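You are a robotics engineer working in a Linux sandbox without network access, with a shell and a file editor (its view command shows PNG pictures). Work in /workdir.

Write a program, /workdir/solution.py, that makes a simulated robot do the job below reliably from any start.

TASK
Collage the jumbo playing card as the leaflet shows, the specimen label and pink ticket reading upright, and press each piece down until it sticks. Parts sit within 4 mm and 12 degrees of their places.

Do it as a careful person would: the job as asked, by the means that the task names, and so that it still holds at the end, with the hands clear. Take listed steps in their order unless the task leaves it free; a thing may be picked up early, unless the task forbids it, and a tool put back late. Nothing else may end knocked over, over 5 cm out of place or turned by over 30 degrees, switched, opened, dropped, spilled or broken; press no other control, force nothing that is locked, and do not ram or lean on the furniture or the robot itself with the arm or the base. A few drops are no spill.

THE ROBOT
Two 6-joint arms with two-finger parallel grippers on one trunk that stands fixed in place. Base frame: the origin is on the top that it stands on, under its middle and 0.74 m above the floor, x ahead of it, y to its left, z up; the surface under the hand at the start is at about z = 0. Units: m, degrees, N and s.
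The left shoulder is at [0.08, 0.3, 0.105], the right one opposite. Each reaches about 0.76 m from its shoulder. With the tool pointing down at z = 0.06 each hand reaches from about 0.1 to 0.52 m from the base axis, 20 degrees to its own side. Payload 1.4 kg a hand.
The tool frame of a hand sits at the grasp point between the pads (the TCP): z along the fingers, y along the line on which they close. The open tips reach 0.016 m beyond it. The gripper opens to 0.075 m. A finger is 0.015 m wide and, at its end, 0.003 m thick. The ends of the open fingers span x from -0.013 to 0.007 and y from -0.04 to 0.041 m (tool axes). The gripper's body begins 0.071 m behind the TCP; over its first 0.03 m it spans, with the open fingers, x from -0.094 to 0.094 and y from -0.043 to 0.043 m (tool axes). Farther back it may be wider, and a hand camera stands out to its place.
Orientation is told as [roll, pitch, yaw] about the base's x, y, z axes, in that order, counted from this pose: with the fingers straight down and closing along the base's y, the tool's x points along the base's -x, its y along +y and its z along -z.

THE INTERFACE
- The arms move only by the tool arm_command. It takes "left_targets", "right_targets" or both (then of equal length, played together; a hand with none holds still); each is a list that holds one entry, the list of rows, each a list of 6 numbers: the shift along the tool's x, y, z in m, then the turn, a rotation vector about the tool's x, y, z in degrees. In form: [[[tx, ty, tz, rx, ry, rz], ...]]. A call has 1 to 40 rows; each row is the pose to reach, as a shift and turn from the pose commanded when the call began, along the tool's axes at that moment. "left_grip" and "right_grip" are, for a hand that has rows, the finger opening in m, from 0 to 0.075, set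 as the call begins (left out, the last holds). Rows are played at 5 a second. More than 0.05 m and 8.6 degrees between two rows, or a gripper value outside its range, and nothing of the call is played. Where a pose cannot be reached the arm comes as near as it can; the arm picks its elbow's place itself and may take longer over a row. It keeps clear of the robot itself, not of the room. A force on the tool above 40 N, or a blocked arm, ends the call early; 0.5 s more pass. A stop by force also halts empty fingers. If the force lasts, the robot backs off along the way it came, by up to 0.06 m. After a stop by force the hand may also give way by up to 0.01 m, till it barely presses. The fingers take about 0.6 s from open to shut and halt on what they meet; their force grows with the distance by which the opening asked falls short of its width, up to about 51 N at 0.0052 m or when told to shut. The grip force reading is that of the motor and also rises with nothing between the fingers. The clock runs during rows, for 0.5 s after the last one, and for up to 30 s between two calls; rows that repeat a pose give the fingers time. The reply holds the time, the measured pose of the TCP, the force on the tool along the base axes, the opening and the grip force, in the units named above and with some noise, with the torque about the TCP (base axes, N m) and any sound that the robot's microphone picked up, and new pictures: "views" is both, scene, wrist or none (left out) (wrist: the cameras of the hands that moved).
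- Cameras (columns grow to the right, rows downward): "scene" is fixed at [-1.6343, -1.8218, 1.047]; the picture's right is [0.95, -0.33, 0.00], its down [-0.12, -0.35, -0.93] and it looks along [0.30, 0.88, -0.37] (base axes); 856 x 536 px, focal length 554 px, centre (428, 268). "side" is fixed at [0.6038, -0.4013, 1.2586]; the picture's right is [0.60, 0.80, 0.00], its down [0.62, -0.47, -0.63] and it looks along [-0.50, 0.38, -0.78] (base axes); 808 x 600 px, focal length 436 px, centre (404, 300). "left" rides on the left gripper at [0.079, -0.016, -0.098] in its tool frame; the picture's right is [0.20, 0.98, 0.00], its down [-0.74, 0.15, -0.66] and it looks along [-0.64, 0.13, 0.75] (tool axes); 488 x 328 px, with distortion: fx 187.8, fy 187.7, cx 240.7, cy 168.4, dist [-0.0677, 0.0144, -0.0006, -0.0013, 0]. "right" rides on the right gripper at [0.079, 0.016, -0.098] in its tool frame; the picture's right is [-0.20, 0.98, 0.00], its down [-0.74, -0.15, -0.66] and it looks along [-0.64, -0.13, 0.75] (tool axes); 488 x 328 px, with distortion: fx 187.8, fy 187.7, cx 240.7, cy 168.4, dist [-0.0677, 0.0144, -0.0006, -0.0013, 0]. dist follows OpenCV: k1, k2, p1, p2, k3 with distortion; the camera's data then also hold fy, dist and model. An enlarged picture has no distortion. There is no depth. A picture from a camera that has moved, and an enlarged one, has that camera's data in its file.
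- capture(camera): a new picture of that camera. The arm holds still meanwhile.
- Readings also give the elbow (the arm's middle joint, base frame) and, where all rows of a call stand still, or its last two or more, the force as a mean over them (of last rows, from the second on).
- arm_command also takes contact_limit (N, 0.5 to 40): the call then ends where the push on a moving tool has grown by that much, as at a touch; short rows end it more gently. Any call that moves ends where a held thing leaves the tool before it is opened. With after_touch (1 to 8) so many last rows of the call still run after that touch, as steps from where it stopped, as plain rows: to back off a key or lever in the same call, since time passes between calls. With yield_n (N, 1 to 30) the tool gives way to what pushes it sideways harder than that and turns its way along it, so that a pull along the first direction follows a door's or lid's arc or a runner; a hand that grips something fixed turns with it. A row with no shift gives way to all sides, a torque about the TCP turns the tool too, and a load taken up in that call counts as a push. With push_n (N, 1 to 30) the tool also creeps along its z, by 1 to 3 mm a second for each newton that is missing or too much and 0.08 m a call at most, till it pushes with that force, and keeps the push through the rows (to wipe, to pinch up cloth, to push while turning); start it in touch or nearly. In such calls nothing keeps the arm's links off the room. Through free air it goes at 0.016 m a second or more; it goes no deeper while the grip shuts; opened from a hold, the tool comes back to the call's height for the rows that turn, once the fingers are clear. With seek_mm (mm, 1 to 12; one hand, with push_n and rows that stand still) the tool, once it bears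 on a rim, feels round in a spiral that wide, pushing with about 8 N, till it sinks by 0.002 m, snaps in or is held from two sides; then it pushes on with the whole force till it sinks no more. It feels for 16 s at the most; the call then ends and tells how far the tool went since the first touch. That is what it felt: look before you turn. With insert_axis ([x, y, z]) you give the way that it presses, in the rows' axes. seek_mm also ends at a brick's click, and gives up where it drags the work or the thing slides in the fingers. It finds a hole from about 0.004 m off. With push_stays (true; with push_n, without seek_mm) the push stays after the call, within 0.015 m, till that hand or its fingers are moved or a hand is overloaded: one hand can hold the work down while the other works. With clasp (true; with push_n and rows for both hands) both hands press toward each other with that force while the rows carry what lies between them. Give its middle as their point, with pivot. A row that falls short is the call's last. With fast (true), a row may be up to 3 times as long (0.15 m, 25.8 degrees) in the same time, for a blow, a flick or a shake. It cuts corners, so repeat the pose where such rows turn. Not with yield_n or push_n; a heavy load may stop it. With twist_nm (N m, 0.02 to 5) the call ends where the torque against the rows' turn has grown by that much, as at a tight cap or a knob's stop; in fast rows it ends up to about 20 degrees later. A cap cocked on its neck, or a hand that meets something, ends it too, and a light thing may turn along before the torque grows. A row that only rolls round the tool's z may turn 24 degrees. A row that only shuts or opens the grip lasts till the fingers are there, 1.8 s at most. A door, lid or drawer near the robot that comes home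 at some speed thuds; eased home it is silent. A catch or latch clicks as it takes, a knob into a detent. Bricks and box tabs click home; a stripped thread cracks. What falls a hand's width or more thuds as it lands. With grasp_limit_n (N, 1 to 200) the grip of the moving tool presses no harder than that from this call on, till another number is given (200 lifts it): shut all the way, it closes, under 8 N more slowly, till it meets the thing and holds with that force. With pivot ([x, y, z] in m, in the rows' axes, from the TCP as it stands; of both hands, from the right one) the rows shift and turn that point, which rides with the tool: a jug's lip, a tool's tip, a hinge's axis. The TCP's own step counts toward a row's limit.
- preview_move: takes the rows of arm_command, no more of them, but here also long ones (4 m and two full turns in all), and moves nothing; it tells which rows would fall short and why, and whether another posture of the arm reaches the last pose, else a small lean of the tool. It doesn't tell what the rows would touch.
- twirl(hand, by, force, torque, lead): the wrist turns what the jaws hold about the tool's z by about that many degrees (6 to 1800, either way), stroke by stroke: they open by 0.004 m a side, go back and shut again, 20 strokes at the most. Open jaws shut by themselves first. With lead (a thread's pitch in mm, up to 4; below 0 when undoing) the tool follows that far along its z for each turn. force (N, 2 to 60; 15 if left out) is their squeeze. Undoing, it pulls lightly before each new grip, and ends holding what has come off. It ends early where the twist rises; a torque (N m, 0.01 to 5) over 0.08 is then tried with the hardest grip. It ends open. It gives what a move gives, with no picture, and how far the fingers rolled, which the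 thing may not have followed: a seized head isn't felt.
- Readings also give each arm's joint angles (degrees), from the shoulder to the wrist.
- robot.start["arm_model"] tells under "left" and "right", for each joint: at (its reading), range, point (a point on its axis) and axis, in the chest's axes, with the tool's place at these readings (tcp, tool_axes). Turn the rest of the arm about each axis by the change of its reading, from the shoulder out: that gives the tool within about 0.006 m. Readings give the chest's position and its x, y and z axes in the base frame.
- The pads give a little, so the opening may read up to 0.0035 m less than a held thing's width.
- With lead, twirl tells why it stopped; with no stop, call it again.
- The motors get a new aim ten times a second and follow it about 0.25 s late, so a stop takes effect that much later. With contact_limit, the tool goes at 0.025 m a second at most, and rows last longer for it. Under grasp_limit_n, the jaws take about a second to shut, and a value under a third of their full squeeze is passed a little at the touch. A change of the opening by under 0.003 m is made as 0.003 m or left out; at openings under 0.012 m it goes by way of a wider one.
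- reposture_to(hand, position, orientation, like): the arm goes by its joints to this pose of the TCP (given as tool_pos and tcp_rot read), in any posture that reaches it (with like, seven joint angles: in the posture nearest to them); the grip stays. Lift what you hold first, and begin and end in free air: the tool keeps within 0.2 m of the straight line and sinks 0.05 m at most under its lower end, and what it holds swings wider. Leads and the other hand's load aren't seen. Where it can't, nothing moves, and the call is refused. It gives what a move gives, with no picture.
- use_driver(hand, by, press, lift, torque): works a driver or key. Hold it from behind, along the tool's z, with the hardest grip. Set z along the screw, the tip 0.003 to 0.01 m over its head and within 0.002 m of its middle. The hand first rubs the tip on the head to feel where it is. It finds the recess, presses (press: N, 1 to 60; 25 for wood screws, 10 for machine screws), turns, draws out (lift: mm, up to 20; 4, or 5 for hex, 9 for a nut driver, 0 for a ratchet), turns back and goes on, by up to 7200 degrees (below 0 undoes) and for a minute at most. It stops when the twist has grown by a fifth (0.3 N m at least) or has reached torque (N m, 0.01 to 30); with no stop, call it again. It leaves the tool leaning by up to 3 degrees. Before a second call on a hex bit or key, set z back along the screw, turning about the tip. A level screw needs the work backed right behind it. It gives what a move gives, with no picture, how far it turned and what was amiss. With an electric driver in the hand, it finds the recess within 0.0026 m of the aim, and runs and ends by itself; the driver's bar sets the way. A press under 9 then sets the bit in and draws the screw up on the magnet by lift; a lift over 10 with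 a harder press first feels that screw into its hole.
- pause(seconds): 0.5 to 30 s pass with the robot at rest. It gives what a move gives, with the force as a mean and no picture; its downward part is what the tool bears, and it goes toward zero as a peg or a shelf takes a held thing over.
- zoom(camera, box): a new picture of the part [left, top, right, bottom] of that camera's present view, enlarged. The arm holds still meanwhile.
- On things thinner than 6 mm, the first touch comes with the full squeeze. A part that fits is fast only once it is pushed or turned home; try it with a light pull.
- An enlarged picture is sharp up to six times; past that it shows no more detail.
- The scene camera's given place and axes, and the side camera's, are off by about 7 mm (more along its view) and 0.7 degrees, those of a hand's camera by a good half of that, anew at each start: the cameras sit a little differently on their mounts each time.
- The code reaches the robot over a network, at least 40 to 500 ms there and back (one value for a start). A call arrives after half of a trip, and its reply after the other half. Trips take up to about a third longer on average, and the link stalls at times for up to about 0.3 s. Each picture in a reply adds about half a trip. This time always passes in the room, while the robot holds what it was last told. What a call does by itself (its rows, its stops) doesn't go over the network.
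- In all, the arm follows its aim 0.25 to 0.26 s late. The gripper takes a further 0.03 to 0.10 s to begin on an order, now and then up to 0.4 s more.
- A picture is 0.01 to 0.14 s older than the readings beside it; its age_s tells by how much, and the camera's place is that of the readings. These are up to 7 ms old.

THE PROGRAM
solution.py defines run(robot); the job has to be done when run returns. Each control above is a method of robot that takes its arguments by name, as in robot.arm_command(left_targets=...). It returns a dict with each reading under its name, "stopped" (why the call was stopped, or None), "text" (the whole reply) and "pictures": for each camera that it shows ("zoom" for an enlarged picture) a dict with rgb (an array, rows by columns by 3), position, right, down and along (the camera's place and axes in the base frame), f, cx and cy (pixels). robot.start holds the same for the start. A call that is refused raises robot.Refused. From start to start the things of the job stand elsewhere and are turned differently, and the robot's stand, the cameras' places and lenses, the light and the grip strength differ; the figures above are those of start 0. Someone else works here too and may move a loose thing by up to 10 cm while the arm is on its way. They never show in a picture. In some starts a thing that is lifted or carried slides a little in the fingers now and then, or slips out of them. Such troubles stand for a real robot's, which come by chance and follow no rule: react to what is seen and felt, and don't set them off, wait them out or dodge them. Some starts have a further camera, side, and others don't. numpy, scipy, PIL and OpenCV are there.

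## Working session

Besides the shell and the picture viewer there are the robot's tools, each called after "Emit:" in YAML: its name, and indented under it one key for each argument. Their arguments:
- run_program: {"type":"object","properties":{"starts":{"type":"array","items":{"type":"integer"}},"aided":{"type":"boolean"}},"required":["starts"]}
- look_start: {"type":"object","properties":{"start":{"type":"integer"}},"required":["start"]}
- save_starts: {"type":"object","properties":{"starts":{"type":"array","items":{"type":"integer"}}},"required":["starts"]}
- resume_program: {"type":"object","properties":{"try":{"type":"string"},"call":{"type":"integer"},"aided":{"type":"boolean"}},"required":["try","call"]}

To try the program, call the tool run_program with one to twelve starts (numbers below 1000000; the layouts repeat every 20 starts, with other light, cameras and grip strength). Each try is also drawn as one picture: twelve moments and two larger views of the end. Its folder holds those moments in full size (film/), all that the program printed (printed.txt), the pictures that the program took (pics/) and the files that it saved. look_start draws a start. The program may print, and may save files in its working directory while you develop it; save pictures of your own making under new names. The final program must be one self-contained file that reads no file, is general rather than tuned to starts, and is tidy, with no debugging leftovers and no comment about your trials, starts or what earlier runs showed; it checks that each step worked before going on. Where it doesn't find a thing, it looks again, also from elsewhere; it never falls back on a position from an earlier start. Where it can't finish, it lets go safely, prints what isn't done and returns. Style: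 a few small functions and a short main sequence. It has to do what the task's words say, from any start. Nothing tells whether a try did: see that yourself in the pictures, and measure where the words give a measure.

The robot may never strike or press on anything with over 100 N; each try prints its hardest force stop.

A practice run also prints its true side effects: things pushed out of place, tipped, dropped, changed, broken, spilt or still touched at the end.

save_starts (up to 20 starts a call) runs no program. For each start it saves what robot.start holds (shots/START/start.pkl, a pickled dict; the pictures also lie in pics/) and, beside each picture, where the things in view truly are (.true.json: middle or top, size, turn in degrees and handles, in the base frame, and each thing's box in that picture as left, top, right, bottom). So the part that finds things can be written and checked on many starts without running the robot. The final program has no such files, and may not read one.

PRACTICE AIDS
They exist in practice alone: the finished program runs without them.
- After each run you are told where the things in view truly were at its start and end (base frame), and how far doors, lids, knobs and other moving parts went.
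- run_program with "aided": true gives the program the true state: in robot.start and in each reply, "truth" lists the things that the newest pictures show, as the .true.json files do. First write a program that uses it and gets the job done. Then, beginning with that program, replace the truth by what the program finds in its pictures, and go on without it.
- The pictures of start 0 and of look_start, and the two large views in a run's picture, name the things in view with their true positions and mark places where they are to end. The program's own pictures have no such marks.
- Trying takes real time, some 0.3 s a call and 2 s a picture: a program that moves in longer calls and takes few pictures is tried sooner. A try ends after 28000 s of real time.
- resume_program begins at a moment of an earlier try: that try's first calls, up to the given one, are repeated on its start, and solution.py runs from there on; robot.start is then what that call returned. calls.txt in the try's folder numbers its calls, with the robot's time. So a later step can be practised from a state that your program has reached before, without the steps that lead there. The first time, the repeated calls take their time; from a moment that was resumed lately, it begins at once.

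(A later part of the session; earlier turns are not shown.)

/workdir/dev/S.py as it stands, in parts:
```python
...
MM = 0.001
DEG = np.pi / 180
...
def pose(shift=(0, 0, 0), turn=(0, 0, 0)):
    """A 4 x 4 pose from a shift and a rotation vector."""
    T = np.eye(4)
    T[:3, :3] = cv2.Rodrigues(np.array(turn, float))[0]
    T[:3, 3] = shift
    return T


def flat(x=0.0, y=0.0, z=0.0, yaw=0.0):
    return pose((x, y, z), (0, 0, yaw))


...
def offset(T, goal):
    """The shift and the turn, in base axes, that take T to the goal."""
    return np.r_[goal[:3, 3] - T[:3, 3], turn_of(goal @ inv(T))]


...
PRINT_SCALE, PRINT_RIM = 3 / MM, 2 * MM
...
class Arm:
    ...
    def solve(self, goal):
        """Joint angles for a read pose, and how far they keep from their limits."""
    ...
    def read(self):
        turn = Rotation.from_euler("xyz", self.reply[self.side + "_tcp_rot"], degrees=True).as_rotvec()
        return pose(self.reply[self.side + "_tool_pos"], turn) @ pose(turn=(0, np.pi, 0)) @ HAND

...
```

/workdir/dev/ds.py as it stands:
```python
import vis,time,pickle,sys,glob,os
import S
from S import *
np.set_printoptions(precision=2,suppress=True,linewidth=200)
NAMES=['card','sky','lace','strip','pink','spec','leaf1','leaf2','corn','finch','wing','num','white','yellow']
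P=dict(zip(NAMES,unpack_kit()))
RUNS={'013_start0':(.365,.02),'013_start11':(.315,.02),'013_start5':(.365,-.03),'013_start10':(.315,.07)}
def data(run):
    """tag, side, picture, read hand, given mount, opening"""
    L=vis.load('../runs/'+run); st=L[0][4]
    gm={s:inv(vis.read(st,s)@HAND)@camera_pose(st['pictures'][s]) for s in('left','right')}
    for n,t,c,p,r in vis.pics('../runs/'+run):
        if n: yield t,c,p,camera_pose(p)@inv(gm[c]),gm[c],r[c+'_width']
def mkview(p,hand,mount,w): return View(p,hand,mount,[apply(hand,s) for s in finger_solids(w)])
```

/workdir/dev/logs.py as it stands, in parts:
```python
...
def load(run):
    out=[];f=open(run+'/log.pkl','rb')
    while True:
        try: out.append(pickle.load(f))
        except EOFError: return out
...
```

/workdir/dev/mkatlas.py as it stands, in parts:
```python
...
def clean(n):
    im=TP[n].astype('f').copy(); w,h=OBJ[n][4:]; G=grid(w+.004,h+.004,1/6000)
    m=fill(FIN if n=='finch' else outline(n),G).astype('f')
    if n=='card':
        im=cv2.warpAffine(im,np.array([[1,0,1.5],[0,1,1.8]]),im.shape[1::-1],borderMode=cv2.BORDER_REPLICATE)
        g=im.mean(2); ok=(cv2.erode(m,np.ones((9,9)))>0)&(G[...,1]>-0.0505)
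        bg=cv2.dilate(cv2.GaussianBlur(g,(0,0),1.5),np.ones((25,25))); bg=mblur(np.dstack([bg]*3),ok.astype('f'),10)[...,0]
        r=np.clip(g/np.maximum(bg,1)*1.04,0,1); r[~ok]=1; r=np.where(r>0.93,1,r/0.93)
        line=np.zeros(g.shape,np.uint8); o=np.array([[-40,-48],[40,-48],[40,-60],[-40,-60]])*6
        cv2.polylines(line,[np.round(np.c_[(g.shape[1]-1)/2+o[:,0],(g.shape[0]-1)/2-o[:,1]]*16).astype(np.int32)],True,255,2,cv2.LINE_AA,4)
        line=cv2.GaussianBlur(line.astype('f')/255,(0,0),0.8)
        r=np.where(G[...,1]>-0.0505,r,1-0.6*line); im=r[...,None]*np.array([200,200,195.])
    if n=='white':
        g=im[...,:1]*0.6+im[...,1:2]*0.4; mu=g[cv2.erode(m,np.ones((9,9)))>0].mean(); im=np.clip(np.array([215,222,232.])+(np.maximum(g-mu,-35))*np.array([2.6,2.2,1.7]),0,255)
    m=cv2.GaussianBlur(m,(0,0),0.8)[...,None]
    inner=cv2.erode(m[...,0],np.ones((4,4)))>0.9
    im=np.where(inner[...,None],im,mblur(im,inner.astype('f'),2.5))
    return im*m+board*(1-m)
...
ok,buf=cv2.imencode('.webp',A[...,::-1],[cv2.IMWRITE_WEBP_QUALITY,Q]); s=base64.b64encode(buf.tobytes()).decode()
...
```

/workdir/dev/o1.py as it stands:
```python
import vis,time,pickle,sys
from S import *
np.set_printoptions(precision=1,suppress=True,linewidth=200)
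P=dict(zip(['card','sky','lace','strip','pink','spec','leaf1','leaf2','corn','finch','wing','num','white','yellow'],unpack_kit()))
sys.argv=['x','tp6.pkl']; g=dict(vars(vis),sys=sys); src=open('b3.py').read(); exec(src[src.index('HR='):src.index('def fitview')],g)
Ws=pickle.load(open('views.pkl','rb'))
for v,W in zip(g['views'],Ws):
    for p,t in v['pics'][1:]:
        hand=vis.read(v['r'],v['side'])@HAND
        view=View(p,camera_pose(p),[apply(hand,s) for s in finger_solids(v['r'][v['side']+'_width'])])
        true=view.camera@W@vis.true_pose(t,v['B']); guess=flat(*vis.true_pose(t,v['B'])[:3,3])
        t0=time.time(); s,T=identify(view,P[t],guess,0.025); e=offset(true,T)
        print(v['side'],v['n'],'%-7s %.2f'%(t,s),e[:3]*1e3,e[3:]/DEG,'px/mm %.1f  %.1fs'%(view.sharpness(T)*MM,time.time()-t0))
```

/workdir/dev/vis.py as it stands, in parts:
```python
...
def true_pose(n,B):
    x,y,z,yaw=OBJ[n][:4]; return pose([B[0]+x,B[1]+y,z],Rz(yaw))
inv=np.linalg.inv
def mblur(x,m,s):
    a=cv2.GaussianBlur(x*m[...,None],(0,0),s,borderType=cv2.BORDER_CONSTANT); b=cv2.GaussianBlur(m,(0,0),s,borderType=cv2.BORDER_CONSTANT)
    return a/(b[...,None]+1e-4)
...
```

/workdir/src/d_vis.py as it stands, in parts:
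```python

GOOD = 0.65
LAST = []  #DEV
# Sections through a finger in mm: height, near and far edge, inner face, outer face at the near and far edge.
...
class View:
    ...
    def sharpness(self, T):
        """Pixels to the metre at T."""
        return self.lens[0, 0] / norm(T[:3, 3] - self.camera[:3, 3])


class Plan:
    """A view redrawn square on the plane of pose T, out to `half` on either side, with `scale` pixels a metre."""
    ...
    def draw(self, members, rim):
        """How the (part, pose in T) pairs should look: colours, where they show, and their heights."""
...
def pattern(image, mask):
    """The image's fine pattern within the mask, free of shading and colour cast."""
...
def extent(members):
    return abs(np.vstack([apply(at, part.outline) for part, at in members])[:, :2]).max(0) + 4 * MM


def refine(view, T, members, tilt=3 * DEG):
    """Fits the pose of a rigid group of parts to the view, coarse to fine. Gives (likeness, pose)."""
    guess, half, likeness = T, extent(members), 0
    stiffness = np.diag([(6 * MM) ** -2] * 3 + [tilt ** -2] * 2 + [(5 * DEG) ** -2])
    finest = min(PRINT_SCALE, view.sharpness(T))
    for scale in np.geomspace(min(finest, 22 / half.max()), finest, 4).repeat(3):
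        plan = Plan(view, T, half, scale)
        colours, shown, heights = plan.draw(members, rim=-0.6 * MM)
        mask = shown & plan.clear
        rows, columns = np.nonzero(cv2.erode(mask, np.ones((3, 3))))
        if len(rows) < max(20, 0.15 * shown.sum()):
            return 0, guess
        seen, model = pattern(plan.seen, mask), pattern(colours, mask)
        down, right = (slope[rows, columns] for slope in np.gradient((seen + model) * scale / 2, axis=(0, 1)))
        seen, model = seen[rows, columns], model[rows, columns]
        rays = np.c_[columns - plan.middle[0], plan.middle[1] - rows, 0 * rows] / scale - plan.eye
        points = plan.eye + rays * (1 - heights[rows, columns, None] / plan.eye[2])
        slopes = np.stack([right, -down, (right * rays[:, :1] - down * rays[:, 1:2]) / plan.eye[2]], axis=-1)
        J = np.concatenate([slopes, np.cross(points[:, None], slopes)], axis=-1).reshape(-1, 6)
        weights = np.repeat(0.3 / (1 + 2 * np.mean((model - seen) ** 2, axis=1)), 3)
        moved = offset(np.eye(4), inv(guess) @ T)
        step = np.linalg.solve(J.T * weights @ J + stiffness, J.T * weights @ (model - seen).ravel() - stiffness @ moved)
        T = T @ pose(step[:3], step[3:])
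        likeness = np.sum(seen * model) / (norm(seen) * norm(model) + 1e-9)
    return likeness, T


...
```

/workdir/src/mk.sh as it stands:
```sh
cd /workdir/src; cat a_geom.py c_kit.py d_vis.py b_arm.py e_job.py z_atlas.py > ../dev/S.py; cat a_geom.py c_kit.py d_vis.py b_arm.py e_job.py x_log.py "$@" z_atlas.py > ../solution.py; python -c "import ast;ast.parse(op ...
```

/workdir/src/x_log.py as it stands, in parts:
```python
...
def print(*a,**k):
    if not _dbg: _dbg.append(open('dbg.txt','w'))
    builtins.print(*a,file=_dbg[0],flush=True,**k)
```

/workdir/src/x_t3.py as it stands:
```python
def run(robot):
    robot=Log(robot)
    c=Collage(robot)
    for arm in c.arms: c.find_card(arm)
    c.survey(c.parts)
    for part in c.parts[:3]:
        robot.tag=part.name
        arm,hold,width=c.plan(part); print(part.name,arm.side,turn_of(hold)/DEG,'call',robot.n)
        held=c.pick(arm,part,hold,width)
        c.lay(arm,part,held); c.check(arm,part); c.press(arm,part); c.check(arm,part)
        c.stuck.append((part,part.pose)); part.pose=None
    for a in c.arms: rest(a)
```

View /tmp/a.png

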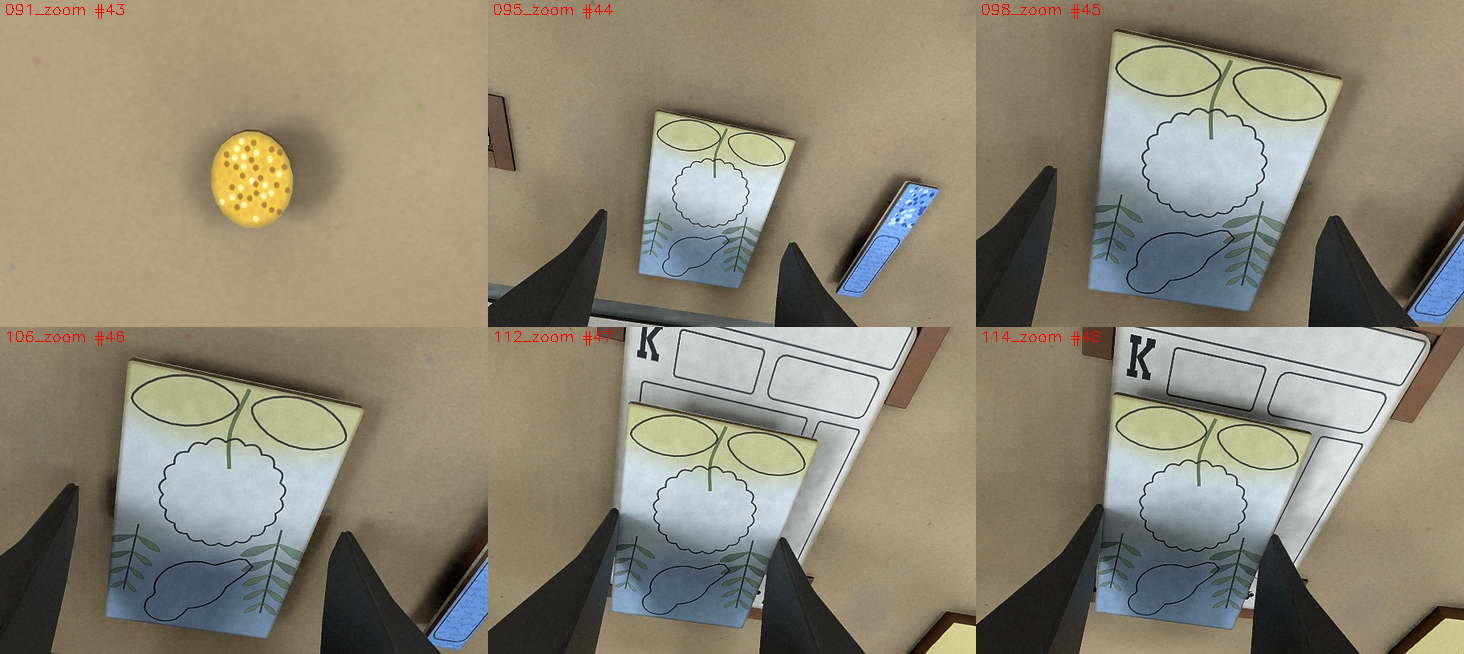

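```bash
cd /workdir/dev; tail -30 ../runs/012_start16/printed.txt; cat o2.py
```

```text
  spot number label 0.74 0.97 [239.1 300.2  10.1] -0.2 0.4
  spot white flower 0.62 0.14 [139.1 270.6   8.6] 130.0 3.8
  spot sky panel 0.73 0.98 [383.6 158.7  11.6] -90.4 1.4
  spot pink ticket 0.62 0.98 [279.1 239.3   9.2] -90.5 0.5
  spot wing 0.64 0.24 [494.6  90.9   4.3] -148.9 7.4
  spot white flower 0.66 0.15 [429.5 296.4   7.6] -96.3 3.1
  spot wing 0.80 0.97 [ 309.7 -112.    10.7] -75.0 1.5
  spot white flower 0.89 0.85 [ 304.5 -182.1   10. ] -94.6 0.4
  spot yellow centre 0.74 0.91 [ 309.6 -237.8    9.2] -94.5 0.9
sky panel left [ 0.  0. 90.] call 71
   loose 0.98 [384.4 162.4  10.1] -90.2 tilt 1.1
   loose 0.97 [383.9 163.1  10.2] -90.3 tilt 1.0
   pick gap [ 0.9  0.2 -8.5]
   loose 0.97 [384.1 162.7  10. ] -90.3 tilt 1.0
   pick gap [-0.1  0.2 -0.4]
   grip 55.4 56.00000000000001 7.7
   both [0.97, 0.74] card moved [-2.6 -0.5  0.5] fix [-6.9 -3.1  7.1] held [-0.3 -0.3  2.9] [ -0.6  -0.7 -89.8] lift 1.6 gap [ -1.4   0.4 -11.3]
Traceback (most recent call last):
  File "solution.py", line 687, in run
    c.lay(arm,part,held); c.check(arm,part); c.press(arm,part); c.check(arm,part)
    ~~~~~^^^^^^^^^^^^^^^
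  File "solution.py", line 624, in lay
    T = self.see_both(arm, part, arm.hand() @ held)
  File "solution.py", line 606, in see_both
    raise Trouble("the card is not where it lay")
<run_path>.Trouble: the card is not where it lay
exec(open('o1.py').read().split('for v,W in')[0])
ims=[]
for v,W in zip(g['views'],Ws):
    for p,t in v['pics'][1:]:
        if t!='white': continue
        view=View(p,camera_pose(p),[]); true=view.camera@W@vis.true_pose(t,v['B'])
        s,T=refine(view,true,[(P[t],np.eye(4))]); e=offset(true,T); print(round(s,2),e[:3]*1e3,e[3:]/DEG)
        pl=Plan(view,true,0.015,3000); c,m,_=pl.draw([(P[t],np.eye(4))],-0.0006); print(pl.seen[m>0].mean(0),pl.seen[m>0].std(0))
        a=Plan(view,true,0.015,12000).seen
        ims.append(np.vstack([a,cv2.resize(pattern(pl.seen,m)*40*m[...,None]+128,a.shape[:2],interpolation=cv2.INTER_CUBIC)]))
ims[-1][361:]=cv2.resize(pattern(c,m)*40*m[...,None]+128,a.shape[:2],interpolation=cv2.INTER_CUBIC)
cv2.imwrite('/tmp/a.png',np.hstack(ims)[...,::-1].clip(0,255))
```

```bash
cd /workdir/dev; python - <<'E'
s=open('mkatlas.py').read()
a=s.index("    if n=='card':"); b=s.index("    m=cv2.GaussianBlur(m,(0,0),0.8)")
s=s[:a]+'''    if n=='card':
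        g=im.mean(2); ok=cv2.erode(m,np.ones((15,15)))>0
        bg=cv2.dilate(cv2.GaussianBlur(g,(0,0),1.5),np.ones((25,25))); bg=mblur(np.dstack([bg]*3),ok.astype('f'),10)[...,0]
        r=np.clip(g/np.maximum(bg,1)*1.03,0,1); r[~(cv2.erode(m,np.ones((19,19)))>0)]=1; r=np.where(r>0.93,1,r/0.93)
        im=r[...,None]*np.array([200,200,195.])
    if n=='sky':
        im[300:480,255:350]=np.where((im[300:480,255:350]<cv2.medianBlur(im,5)[300:480,255:350]-3)&(cv2.medianBlur(im,5)[300:480,255:350]>125)&(im[300:480,255:350].mean(2,keepdims=True)>120),cv2.medianBlur(im,5)[300:480,255:350],im[300:480,255:350])
'''+s[b:]
open('mkatlas.py','w').write(s)
E
python mkatlas.py tp8.pkl 55
```

```text
(384, 1593, 3) 12250 141 lines
```

View /tmp/a.png

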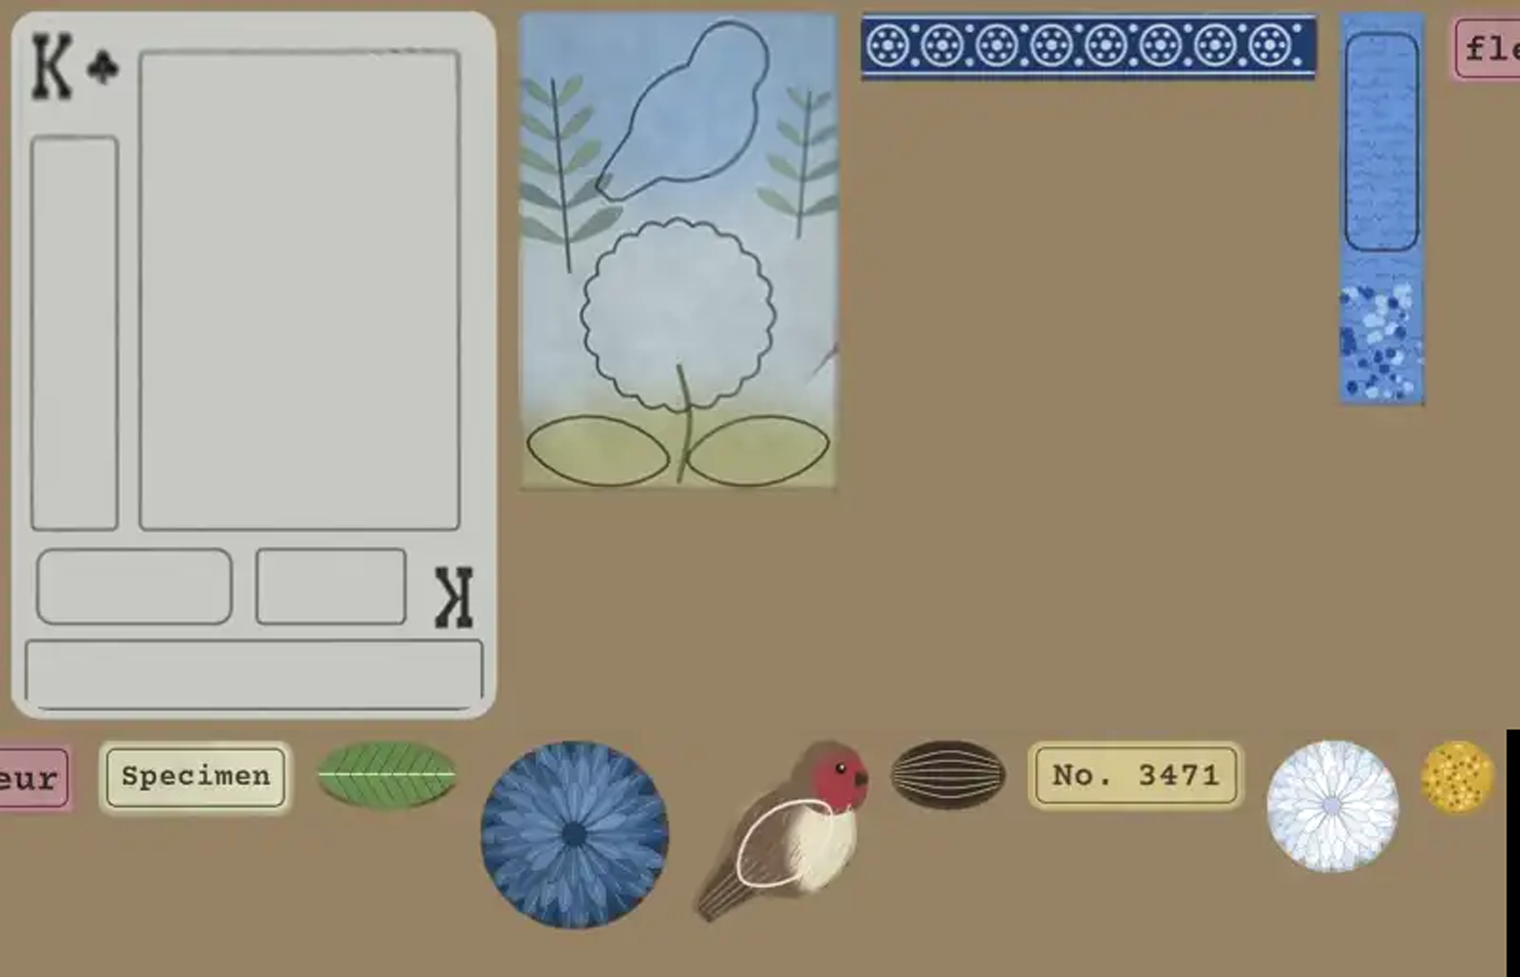

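```bash
cd /workdir/src; python - <<'E'
s=open('d_vis.py').read()
a=s.index("def refine(")
s=s[:a]+'''def scales(view, T, members):
    """The coarsest and the finest scale at which a group is compared with the view."""
    finest = min(PRINT_SCALE, view.sharpness(T))
    return min(finest, max(1 / MM, 24 / extent(members).max())), finest


def refine(view, T, members, tilt):
    """Fits the pose of a rigid group of parts to the view, coarse to fine. Gives (likeness, pose)."""
    guess, half, likeness = T, extent(members), 0
    stiffness = np.diag([(5 * MM) ** -2] * 3 + [tilt ** -2] * 2 + [(5 * DEG) ** -2])
    for scale in np.geomspace(*scales(view, T, members), 3).repeat(3):
        plan = Plan(view, T, half, scale)
        colours, shown, heights = plan.draw(members, rim=-0.6 * MM)
        mask = shown & plan.clear
        rows, columns = np.nonzero(cv2.erode(mask, np.ones((3, 3))))
        if len(rows) < max(20, 0.1 * shown.sum()):
            return 0, guess
        seen, model = pattern(plan.seen, mask), pattern(colours, mask)
        down, right = (slope[rows, columns] for slope in np.gradient((seen + model) * scale / 2, axis=(0, 1)))
        seen, model = seen[rows, columns], model[rows, columns]
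        rays = np.c_[columns - plan.middle[0], plan.middle[1] - rows, 0 * rows] / scale - plan.eye
        points = plan.eye + rays * (1 - heights[rows, columns, None] / plan.eye[2])
        slopes = np.stack([right, -down, (right * rays[:, :1] - down * rays[:, 1:2]) / plan.eye[2]], axis=-1)
        J = np.concatenate([slopes, np.cross(points[:, None], slopes)], axis=-1).reshape(-1, 6)
        likeness = np.sum(seen * model) / (norm(seen) * norm(model) + 1e-9)
        weights = np.repeat(0.01 / max(1 - likeness, 0.03) / (1 + np.mean((model - seen) ** 2, axis=1)), 3)
        moved = offset(np.eye(4), inv(guess) @ T)
        step = np.linalg.solve(J.T * weights @ J + stiffness, J.T * weights @ (model - seen).ravel() - stiffness @ moved)
        T = T @ pose(step[:3], step[3:])
    return likeness, T


def slide(plan, seen, model, shown):
    """The likeness and the pose at which a model, slid over the plan, is most like what is seen."""
    weight, clear = np.dstack([shown] * 3).astype(np.float32), np.dstack([plan.clear] * 3).astype(np.float32)
    seen, model = seen * clear, model * weight
    both, seen_power, model_power = (cv2.matchTemplate(image, kernel, cv2.TM_CCORR) for image, kernel in
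                                     ((seen, model), (seen ** 2, weight), (clear, model ** 2)))
    match = both / (np.sqrt(abs(seen_power * model_power)) + 0.02 * model_power.max() + 1e-6)
    _, best, _, corner = cv2.minMaxLoc(match)
    shift = (corner + np.array(shown.shape[::-1]) // 2 - plan.middle) * (1, -1) / plan.scale
    return best, plan.T @ flat(*shift)


def track(view, guess, members, reach=6 * MM, turns=(0,), tilt=1.5 * DEG):
    """Finds a group by its fine pattern, within reach of the guess. Gives (likeness, pose)."""
    half, scale, found = extent(members), scales(view, guess, members)[0], []
    for turn in turns:
        T = guess @ flat(yaw=turn)
        colours, shown, _ = Plan(view, T, half, scale).draw(members, rim=-0.6 * MM)
        plan = Plan(view, T, half + reach, scale)
        if plan.clear.any():
            found.append(slide(plan, pattern(plan.seen, plan.clear), pattern(colours, shown), shown))
    best = (0, guess)
    for _, T in sorted(found, key=lambda item: -item[0])[:4]:
        best = max(best, refine(view, T, members, tilt), key=lambda item: item[0])
        if best[0] > SURE:
            break
    return best
'''
s=s.replace("GOOD = 0.65\n","GOOD, SURE = 0.7, 0.93\n")
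open('d_vis.py','w').write(s)
E
sh mk.sh x_t3.py; cd ../dev; cat > k1.py <<'E'
from ds import *
ST=pickle.load(open('st.pkl','rb')); k=-1; rs=np.random.RandomState(0); res={}
sel=sys.argv[1].split(',') if len(sys.argv)>1 else NAMES
for run,B in RUNS.items():
    for t,c,p,hand,gm,w in data(run):
        if t=='near': k+=1
        if t not in sel or ST[k]['n']<3: continue
        v=mkview(p,hand,gm,w+0.003); T0=ST[k]['C']@vis.true_pose(t,B)
        if Plan(v,T0,P[t].size/2,1000).clear.mean()<(0.4 if t=='card' else 0.85): continue
        for rep in range(2):
            g=T0@pose(rs.uniform(-1,1,3)*[.006,.006,.004],rs.uniform(-1,1,3)*[1,1,4]*DEG)
            t0=time.time(); s,T=track(v,g,[(P[t],np.eye(4))],0.012,np.array([0,-4,4])*DEG); e=offset(T0,T)
            res.setdefault(t,[]).append([s,*e[:3]*1e3,*e[3:]/DEG,time.time()-t0])
            if norm(e[:3])>0.003 or s<0.8: print(run,k,t,round(s,2),e[:3]*1e3,e[3:]/DEG,'d %.0f'%(norm(v.camera[:3,3]-T0[:3,3])*1e3))
for t,r in res.items():
    r=np.array(r); print('%-7s'%t,len(r),'min %.2f'%r[:,0].min(),'med',np.median(abs(r),0),'90',np.percentile(abs(r),90,0)[1:7])
E
python k1.py
```

```text
013_start0 6 wing 0.16 [ 9.94 -3.87  1.77] [-1.07  0.01 -2.15] d 198
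013_start0 7 leaf1 0.88 [ 0.38 -3.12 -1.35] [-0.03 -0.39 -0.09] d 146
013_start0 7 wing 0.97 [ 2.06  0.17 -2.27] [ 0.22 -0.87 -0.13] d 188
013_start0 7 white 0.18 [ 4.79 -6.97  3.87] [-0.16  0.17 -4.8 ] d 196
013_start0 7 white 0 [-2.68 -5.6  -1.64] [-0.7   0.96  3.46] d 196
013_start0 8 leaf1 0.88 [ 0.87 -3.46 -2.04] [-0.91  0.35 -0.46] d 155
013_start0 8 leaf1 0.88 [ 0.74 -3.3  -1.71] [-0.45 -0.34 -0.23] d 155
013_start0 8 leaf2 0.78 [ 0.    5.04 -0.15] [-0.24 -0.56 -0.14] d 145
013_start0 8 leaf2 0.78 [ 0.35  5.12 -1.05] [1.12 0.91 0.3 ] d 145
013_start0 8 wing 0.18 [12.56 -5.58 -1.4 ] [0.64 0.76 0.82] d 204
013_start0 8 wing 0.96 [ 3.06  0.18 -2.96] [ 0.92 -0.81  0.65] d 204
013_start0 8 white 0.14 [  9.33 -10.01  -0.8 ] [-0.23  0.13  1.19] d 211
013_start0 8 white 0.14 [-13.51  -4.86   3.14] [ 0.23  0.58 -6.14] d 211
013_start0 9 white 0.13 [ 7.5  -8.22  2.88] [-0.29  0.6  -0.72] d 149
013_start0 9 white 0.16 [-9.01 10.04  0.41] [-0.32  0.68  0.74] d 149
013_start0 10 white 0.15 [-11.1   -8.88   0.3 ] [-1.35 -0.12 -5.82] d 136
013_start0 10 white 0.14 [-10.52  -9.53   0.88] [-0.75  0.92  0.17] d 136
013_start0 12 white 0.13 [-14.03  -7.99   5.02] [-0.68 -1.26 -5.86] d 160
013_start0 12 white 0.13 [ 9.06 -9.65  0.04] [-0.43  0.02 -5.95] d 160
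013_start0 13 leaf1 0.9 [-0.73  3.32 -1.45] [ 0.05 -0.42 -0.13] d 165
013_start0 13 leaf2 0.89 [-0.42  3.37 -0.88] [-0.03 -0.08 -0.16] d 207
013_start0 13 leaf2 0.89 [-0.97  4.43 -1.86] [ 0.27 -0.22 -0.33] d 207
013_start0 13 white 0.14 [-3.3  10.63  3.27] [ 0.52 -0.42  2.68] d 153
013_start0 13 white 0.14 [-2.66 14.02 -2.32] [0.54 0.69 3.67] d 153
013_start0 14 leaf2 0.91 [-0.84  3.22 -1.66] [ 0.66 -1.27 -0.48] d 157
013_start0 14 leaf2 0.9 [-1.18  3.49 -2.25] [ 0.95 -0.57 -0.67] d 157
013_start0 14 wing 0.2 [11.96 -4.84 -0.67] [-0.11 -0.79  4.18] d 145
013_start0 15 leaf1 0.25 [-5.18 -1.93  2.56] [ 0.04  0.86 -1.17] d 172
013_start0 15 leaf1 0.89 [-1.22 -3.3  -1.55] [-0.23 -0.14  0.13] d 172
013_start0 15 white 0.14 [-11.   -10.08  -0.1 ] [-0.18  0.3  -2.18] d 149
013_start0 15 white 0.13 [ 8.74 10.2   0.72] [ 0.73 -0.24  7.38] d 149
013_start0 16 wing 0.3 [12.05 -8.25 -2.81] [-0.62  0.08 -4.65] d 189
013_start0 16 wing 0.3 [10.64 -3.52  1.71] [-0.34 -0.58 -4.25] d 189
013_start11 19 strip 0.22 [-13.41   0.08  -1.87] [ 0.84  0.18 -0.37] d 197
013_start11 19 strip 0.19 [-15.04  -2.21   3.97] [ 1.19 -0.89 -1.53] d 197
013_start11 21 lace 0.85 [0.45 9.66 0.25] [ 0.18  0.2  -0.05] d 157
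013_start11 21 lace 0.84 [0.45 9.65 0.21] [ 0.13 -0.09 -0.05] d 157
013_start11 23 spec 0.31 [-8.96 -7.18  1.85] [-0.39  0.13 -2.5 ] d 197
013_start11 23 wing 0.21 [ 8.32 -2.86  3.99] [ 0.59 -0.32 -6.37] d 202
013_start11 23 wing 0.17 [ 9.85 -2.39  2.6 ] [0.66 0.42 5.19] d 202
013_start11 24 leaf1 0.88 [ 0.27 -3.09 -1.22] [-0.25  0.43 -0.14] d 141
013_start11 24 wing 0.19 [ 7.73 -6.95  3.31] [-0.36 -0.58 -5.64] d 180
013_start11 24 wing 0.17 [ 9.87 -6.01  1.28] [ 0.08 -0.18 -1.51] d 180
013_start11 24 white 0.1 [-8.49  3.66  3.39] [ 0.14  0.47 -5.37] d 188
013_start11 24 white 0 [-5.59 -4.82 -0.89] [0.09 0.89 2.53] d 188
013_start11 25 leaf1 0.88 [ 0.63 -3.26 -1.57] [-0.8  -0.01 -0.34] d 148
013_start11 25 leaf1 0.88 [ 0.34 -2.9  -0.83] [ 0.09  0.75 -0.05] d 148
013_start11 25 leaf2 0.78 [ 0.49  5.16 -1.44] [-0.57 -0.73 -0.34] d 138
013_start11 25 leaf2 0.78 [ 0.25  5.12 -0.82] [0.84 0.23 0.19] d 138
013_start11 25 wing 0.19 [14.45 -5.89 -3.01] [-0.52 -0.47 -5.49] d 196
013_start11 25 wing 0.19 [15.05 -6.4  -3.49] [ 0.68 -0.81 -2.79] d 196
013_start11 25 white 0.14 [  5.62 -18.34   4.58] [-0.33  0.68 -6.52] d 203
013_start11 25 white 0.13 [ 3.7  -7.33  4.44] [ 0.37 -0.9  -4.63] d 203
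013_start11 26 white 0.16 [-9.37 11.76  3.77] [ 0.49 -1.04  0.13] d 141
013_start11 26 white 0.13 [-9.64 13.25  6.74] [-0.46  0.53 -5.34] d 141
013_start11 27 white 0.17 [  8.29 -10.34  -0.87] [ 0.48 -1.1  -2.71] d 131
013_start11 27 white 0.11 [ 0.31 12.64  5.39] [-0.45 -0.12 -3.17] d 131
013_start11 29 leaf1 0.91 [-0.2  -9.87 -1.18] [0.01 0.85 0.07] d 125
013_start11 29 leaf1 0.93 [-0.15 -7.37 -1.05] [0.07 0.68 0.2 ] d 125
013_start11 29 white 0.14 [-14.51  -7.57   5.43] [ 0.31 -0.4   7.03] d 153
013_start11 29 white 0.16 [-12.59  -6.72   2.54] [ 1.01 -1.35 -2.93] d 153
013_start11 30 leaf1 0.9 [-0.9   3.37 -1.54] [ 0.27 -1.04 -0.26] d 161
013_start11 30 leaf1 0.9 [-0.68  3.17 -1.19] [ 0.04 -1.01 -0.1 ] d 161
013_start11 30 wing 0.18 [11.63 -5.19 -0.69] [1.   0.08 0.68] d 191
013_start11 30 white 0.21 [ -9.56 -12.91   5.73] [0.91 1.02 7.23] d 146
013_start11 30 white 0.16 [ 8.32 -9.98 -0.77] [ 0.2   0.22 -2.17] d 146
013_start11 31 leaf2 0.91 [-0.67  3.   -1.17] [ 0.62 -1.66 -0.44] d 153
013_start11 31 wing 0 [-1.16 -5.98 -0.03] [-0.37 -0.66  0.58] d 139
013_start11 32 leaf1 0.23 [-4.57 -0.3   3.05] [-0.38 -0.12 -0.73] d 167
013_start11 32 leaf1 0.9 [-1.28 -3.26 -1.48] [-0.27 -1.03  0.25] d 167
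013_start11 32 white 0.21 [-8.06 11.34  2.49] [ 0.93 -0.17  0.6 ] d 142
013_start11 32 white 0.13 [-10.39  -5.99   6.44] [-0.5  -0.34 -2.89] d 142
013_start11 33 wing 0.21 [10.72 -4.05  2.03] [-0.54  0.69 -3.42] d 185
013_start11 33 wing 0.22 [11.    0.27  3.21] [ 1.15 -0.34  6.91] d 185
013_start5 35 spec 0.54 [ -0.51 -13.23   0.56] [ 0.22 -0.45 -0.66] d 167
013_start5 35 spec 0.35 [-8.12  3.79  0.14] [-0.64 -0.28  1.75] d 167
013_start5 40 wing 0.19 [11.96 -3.4  -0.39] [ 0.06 -0.14  6.71] d 192
013_start5 41 white 0.15 [ 10.45 -10.27  -1.35] [-0.17 -0.69 -0.46] d 200
013_start5 41 white 0.17 [-8.48 14.05  4.62] [-0.71  0.52  4.6 ] d 200
013_start5 42 leaf1 0.88 [ 0.74 -2.78 -1.14] [-0.17  0.88 -0.12] d 165
013_start5 42 leaf1 0.88 [ 0.79 -2.81 -1.25] [0.21 0.9  0.04] d 165
013_start5 42 leaf2 0.89 [ 0.62  2.72 -1.59] [0.96 0.73 0.34] d 157
013_start5 42 wing 0.19 [15.14 -5.85 -2.52] [ 0.6  -0.   -5.88] d 208
013_start5 42 wing 0.04 [-10.34   9.04  -1.56] [-0.3   0.02  6.52] d 208
013_start5 42 white 0.13 [-0.31 12.8  -2.3 ] [-0.84  0.61 -2.18] d 214
013_start5 42 white 0.13 [ 5.19 -7.74  3.65] [ 0.06 -1.28  3.31] d 214
013_start5 43 white 0.2 [-9.21 10.74  2.06] [ 0.41 -0.35 -0.09] d 160
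013_start5 43 white 0.14 [ 7.01 -6.78  5.91] [-0.68 -0.77  2.1 ] d 160
013_start5 44 wing 0.22 [11.54 -5.36  1.84] [-1.03  0.07 -0.55] d 175
013_start5 44 white 0.17 [ 7.07 -9.43  6.14] [-0.69  0.86  2.48] d 153
013_start5 44 white 0.2 [-9.49  9.39  4.16] [ 1.07 -0.06 -2.22] d 153
013_start5 46 leaf1 0.9 [-0.14  3.34 -2.03] [ 1.17 -0.84 -0.11] d 151
013_start5 46 white 0.16 [ 1.5  14.8  -1.41] [ 0.43  0.41 -8.26] d 169
013_start5 46 white 0.16 [-11.52  -9.95   0.71] [ 0.88 -0.75 -3.17] d 169
013_start5 47 leaf1 0.89 [-1.44  4.58 -3.22] [ 1.2  -0.61 -0.63] d 184
013_start5 47 leaf1 0.9 [-0.86  3.84 -2.01] [ 0.35 -1.29 -0.24] d 184
013_start5 47 white 0.13 [ 9.16 -9.11 -0.61] [ 0.84 -0.63 -3.03] d 169
013_start5 47 white 0.17 [  7.45 -12.22   3.93] [ 0.09  0.59 -5.77] d 169
013_start5 48 leaf2 0.9 [-0.41  3.06 -0.88] [-0.19 -0.83 -0.06] d 182
013_start5 48 leaf2 0.9 [-1.47  4.29 -2.99] [ 1.25 -1.49 -0.72] d 182
013_start5 48 wing 0.19 [11.87 -5.49  3.49] [-0.26  0.56  6.63] d 164
013_start5 48 wing 0.21 [11.95 -4.01  2.55] [ 0.   -0.66  3.69] d 164
013_start5 48 white 0.12 [10.11 -7.87  0.03] [-0.68  0.25  3.32] d 143
013_start5 48 white 0.17 [ 8.32 -9.99  1.71] [ 1.02 -0.23 -2.92] d 143
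013_start5 49 leaf1 0.89 [-1.16 -3.76 -2.58] [-0.94 -0.65  0.5 ] d 192
013_start5 49 leaf1 0.88 [-0.43 -3.16 -1.28] [-0.57 -0.26  0.24] d 192
013_start5 49 white 0.13 [  8.66 -10.41  -0.78] [-0.37 -0.82  0.38] d 164
013_start5 49 white 0.13 [ 8.17 -6.52  5.99] [-0.81 -0.57  0.02] d 164
013_start5 50 wing 0.19 [10.71 -1.05  5.05] [-0.82 -0.15 -0.36] d 197
013_start10 57 wing 0.2 [11.6  -4.91  0.21] [-0.84 -0.13 -2.85] d 204
013_start10 58 leaf1 0.89 [ 0.23 -2.81 -1.17] [-0.73  0.61 -0.26] d 139
013_start10 58 white 0.1 [-4.04  1.8  -1.67] [ 0.6   0.27 -3.62] d 185
013_start10 58 white 0.15 [-3.45 14.03  2.6 ] [-0.13  0.17 -6.1 ] d 185
013_start10 59 leaf1 0.89 [ 0.39 -2.8  -1.15] [-0.4   0.81 -0.24] d 146
013_start10 59 wing 0 [ 5.01  3.56 -3.82] [ 0.5  -0.04 -1.69] d 196
013_start10 59 white 0.12 [ 6.74 -8.54  1.74] [-0.25  0.35 -0.56] d 199
013_start10 59 white 0.13 [ 2.45 -7.15  5.24] [-0.14 -1.49  3.09] d 199
013_start10 60 white 0.13 [18.71 14.78 -1.17] [-0.66  0.89  1.63] d 141
013_start10 60 white 0.17 [-9.33 12.2   5.91] [-0.95 -0.37 -1.81] d 141
013_start10 61 white 0.16 [  7.29 -10.09   2.77] [-0.27 -1.09  2.3 ] d 134
013_start10 61 white 0.16 [  6.86 -10.42   3.55] [ 0.25 -0.68 -0.29] d 134
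013_start10 63 white 0.14 [-3.83 12.15  3.37] [ 0.63 -0.21 -0.11] d 152
013_start10 63 white 0.14 [-11.87  -9.11   1.44] [-0.83  0.89  0.13] d 152
013_start10 64 leaf1 0.26 [-3.97 -5.02  4.1 ] [-0.26  0.65 -2.49] d 175
013_start10 64 leaf1 0.9 [-0.92  3.65 -1.48] [ 0.28 -1.16 -0.36] d 175
013_start10 64 leaf2 0.28 [-6.65 -1.2   0.21] [-0.63 -0.44 -5.02] d 216
013_start10 64 leaf2 0.27 [-8.47  1.43 -2.91] [-0.29  0.27  3.49] d 216
013_start10 64 white 0.14 [ -7.96 -10.8   -1.42] [ 0.4  -0.44  9.71] d 153
013_start10 64 white 0.16 [11.27 -6.42 -0.77] [0.25 0.81 6.15] d 153
013_start10 65 leaf2 0.91 [-0.76  3.34 -1.23] [ 0.35 -0.44 -0.37] d 169
013_start10 65 white 0.13 [ -7.53 -10.39  -3.68] [-0.46 -0.23  1.1 ] d 130
013_start10 65 white 0.18 [ -8.24 -10.85  -2.42] [ 0.05 -0.29  7.61] d 130
013_start10 66 leaf1 0.8 [-1.99 -6.15 -2.72] [ 0.36 -0.75 -0.19] d 167
013_start10 66 leaf1 0.28 [-3.59  3.66  3.83] [-0.66  0.52 -5.34] d 167
013_start10 66 white 0.21 [-7.87 12.18  4.04] [-0.58 -0.38 -0.19] d 141
013_start10 66 white 0.13 [-10.64  -7.49   3.34] [-0.62  0.06 -0.58] d 141
013_start10 67 wing 0.2 [11.41 -4.31  0.38] [0.08 1.05 2.32] d 175
lace    10 min 0.84 med [0.99 0.02 0.01 0.02 0.03 0.23 0.02 0.05] 90 [0.45 9.65 0.22 0.14 0.31 0.05]
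pink    32 min 0.98 med [0.99 0.03 0.03 0.07 0.23 0.25 0.09 0.04] 90 [0.08 0.07 0.24 0.43 0.58 0.18]
num     20 min 0.97 med [0.98 0.04 0.06 0.13 0.09 0.13 0.08 0.04] 90 [0.06 0.09 0.25 0.23 0.61 0.19]
strip   18 min 0.19 med [0.97 0.15 0.03 0.13 0.08 0.05 0.03 0.05] 90 [4.29 0.06 0.79 0.36 0.13 0.15]
spec    34 min 0.31 med [0.99 0.06 0.17 0.21 0.21 0.17 0.06 0.04] 90 [0.31 0.74 0.7  0.54 0.45 0.1 ]
card    26 min 0.83 med [0.97 0.07 0.06 0.12 0.17 0.06 0.01 0.11] 90 [0.78 1.05 0.98 0.44 0.22 0.12]
wing    60 min 0.00 med [0.95 0.28 0.46 0.64 0.5  0.41 0.29 0.05] 90 [11.96  5.9   3.22  0.99  0.87  5.67]
leaf1   40 min 0.23 med [0.89 0.46 3.1  1.24 0.27 0.61 0.16 0.07] 90 [2.15 4.63 2.75 1.05 1.02 0.64]
leaf2   30 min 0.27 med [0.9  0.32 2.65 0.76 0.53 0.58 0.19 0.07] 90 [1.21 5.04 1.9  0.96 1.28 0.68]
white   60 min 0.00 med [ 0.14  8.32 10.    2.57  0.47  0.55  2.9   0.09] 90 [11.56 13.33  5.74  0.91  1.04  6.58]
finch   34 min 0.93 med [0.98 0.13 0.09 0.16 0.13 0.09 0.08 0.04] 90 [0.49 0.43 0.58 0.21 0.21 0.21]
yellow  24 min 0.87 med [0.89 0.13 0.21 0.52 0.57 0.47 0.14 0.08] 90 [0.33 0.55 1.   0.86 0.9  0.28]
corn    32 min 0.95 med [0.97 0.2  0.07 0.28 0.04 0.12 0.03 0.05] 90 [0.42 0.16 0.43 0.11 0.24 0.06]
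sky     8 min 0.97 med [0.98 0.09 0.05 0.1  0.03 0.05 0.03 0.07] 90 [0.13 0.07 0.16 0.05 0.11 0.04]
```

```bash
cd /workdir/dev; cat > k2.py <<'E'
from ds import *
import ds
def mk(wl,w1,w2): return np.array([[wl/3]*3,[w1,-w1,0],[w2/2,w2/2,-w2]],'f').T
def search(view,T,members,reach,turns,scale,rim,M,dice):
    half,found=extent(members),[]
    wide=Plan(view,T,half.max()*1.42+reach,scale); F=np.log(wide.seen+10)@M
    for turn in turns:
        mem=[(p,flat(yaw=turn)@a) for p,a in members]
        near=Plan(view,T,extent(mem),scale) ; col,shown,_=near.draw(mem,rim); G=np.log(col+10)@M
        G=(G-G[shown>0].mean(0))*shown[...,None]; w=shown.astype('f')
        both=cv2.matchTemplate(F,G,cv2.TM_CCORR); sums=np.dstack([cv2.matchTemplate(np.ascontiguousarray(F[...,c]),w,cv2.TM_CCORR) for c in range(3)])
        pw=cv2.matchTemplate((F**2).sum(2),w,cv2.TM_CCORR)-(sums**2).sum(2)/w.sum(); gp=(G**2).sum()
        m=2*both/(pw+gp) if dice else both/np.sqrt(abs(pw)*gp+0.02*gp*gp)
        m*=cv2.matchTemplate(wide.clear,shown,cv2.TM_CCORR)>0.8*shown.sum()
        found.append((m,near.middle-wide.middle,turn))
    return found
if not os.path.exists('wide.pkl'):
    W=[]
    for run,B in RUNS.items():
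        for t,c,p,hand,gm,w in data(run):
            if t=='wide': W.append((run,B,p,hand,gm,w))
    pickle.dump(W,open('wide.pkl','wb'))
W=pickle.load(open('wide.pkl','rb'))
for M,dice,rim in eval(sys.argv[1]):
    res={}; t0=time.time()
    for run,B,p,hand,gm,w in W[::int(sys.argv[2])]:
        v=mkview(p,hand,gm,w+0.008); eye=v.camera[:3,3]
        for n in NAMES:
            if n=='leaf2': continue
            part=P[n]; scale=min(0.8/MM,12/part.radius); T=flat(eye[0]+0.06,eye[1],0.012+0.008*(n!='card'))
            turns=np.linspace(0,2*np.pi,4*int(part.radius*scale*0.5+1),endpoint=False)[:1 if part.alike>2 else None]
            tr=[vis.true_pose(k,B) for k in([n,'leaf2'] if n=='leaf1' else [n])]
            f=search(v,T,[(part,np.eye(4))],0.17,turns,scale,rim*MM,mk(*M),dice); st=sf=0
            for m,o,turn in f:
                X,Y=np.meshgrid(np.arange(m.shape[1]),np.arange(m.shape[0])); X=(X+o[0])/scale+T[0,3]; Y=-(Y+o[1])/scale+T[1,3]
                near=sum(np.hypot(X-t[0,3],Y-t[1,3])<0.035 for t in tr)>0
                st=max(st,(m*near).max()); sf=max(sf,(m*~near).max())
            vis_=any(Plan(v,t,part.size/2+0.012,1000).clear.mean()>0.97 and abs(t[:2,3]-T[:2,3]).max()<0.15 for t in tr)
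            res.setdefault(n,[]).append((vis_,st,sf))
    print(M,dice,rim,'t %.1f'%((time.time()-t0)/len(W[::int(sys.argv[2])])))
    out=[];tot=0
    for n,r in res.items():
        r=np.array(r); s=r[r[:,0]>0]; tot+=(s[:,1]<s[:,2]).sum()
        out.append('%s %d/%d %.0f %.0f|%.0f %.0f'%(n,(s[:,1]>s[:,2]).sum(),len(s),*(np.percentile(s[:,1],[0,50])*100 if len(s) else (0,0)),*np.percentile(r[:,2],[50,100])*100))
    print('  ',tot,'; '.join(out))
E
python k2.py "[((1,0,0),0,1.5),((1,3,2),0,1.5),((1,3,2),1,1.5),((1,5,3),1,2)]" 2
```

```text
(1, 0, 0) 0 1.5 t 2.9
   19 card 0/0 0 0|60 65; sky 1/1 74 74|69 78; lace 0/6 45 51|67 73; strip 2/2 65 68|60 70; pink 4/4 38 42|40 50; spec 6/6 75 84|65 75; leaf1 1/6 39 45|54 63; corn 1/3 27 27|29 34; finch 4/6 65 80|74 77; wing 4/6 56 70|65 72; num 3/4 70 78|69 78; white 4/4 86 90|54 69; yellow 1/2 47 52|48 58
(1, 3, 2) 0 1.5 t 2.8
   1 card 0/0 0 0|47 56; sky 1/1 89 89|66 78; lace 6/6 71 80|46 55; strip 2/2 86 88|46 86; pink 4/4 42 43|24 32; spec 6/6 73 83|60 70; leaf1 6/6 70 86|41 57; corn 3/3 84 88|42 49; finch 6/6 83 87|55 80; wing 5/6 50 65|49 57; num 4/4 59 65|47 63; white 4/4 75 79|51 57; yellow 2/2 62 71|36 67
(1, 3, 2) 1 1.5 t 2.7
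   1 card 0/0 0 0|40 52; sky 1/1 89 89|63 77; lace 6/6 71 78|38 55; strip 2/2 86 88|41 84; pink 4/4 43 43|21 32; spec 6/6 70 81|55 62; leaf1 6/6 70 87|39 44; corn 3/3 78 88|38 47; finch 6/6 83 87|52 80; wing 5/6 51 64|46 55; num 4/4 52 58|42 52; white 4/4 73 73|51 56; yellow 2/2 60 69|32 64
(1, 5, 3) 1 2 t 2.7
   0 card 0/0 0 0|45 55; sky 1/1 92 92|65 82; lace 6/6 73 81|42 58; strip 2/2 88 89|44 85; pink 4/4 48 53|22 36; spec 6/6 69 81|55 66; leaf1 6/6 79 92|43 45; corn 3/3 85 93|42 52; finch 6/6 84 91|57 86; wing 6/6 53 64|42 55; num 4/4 49 54|34 45; white 4/4 76 79|51 62; yellow 2/2 64 74|35 67
```

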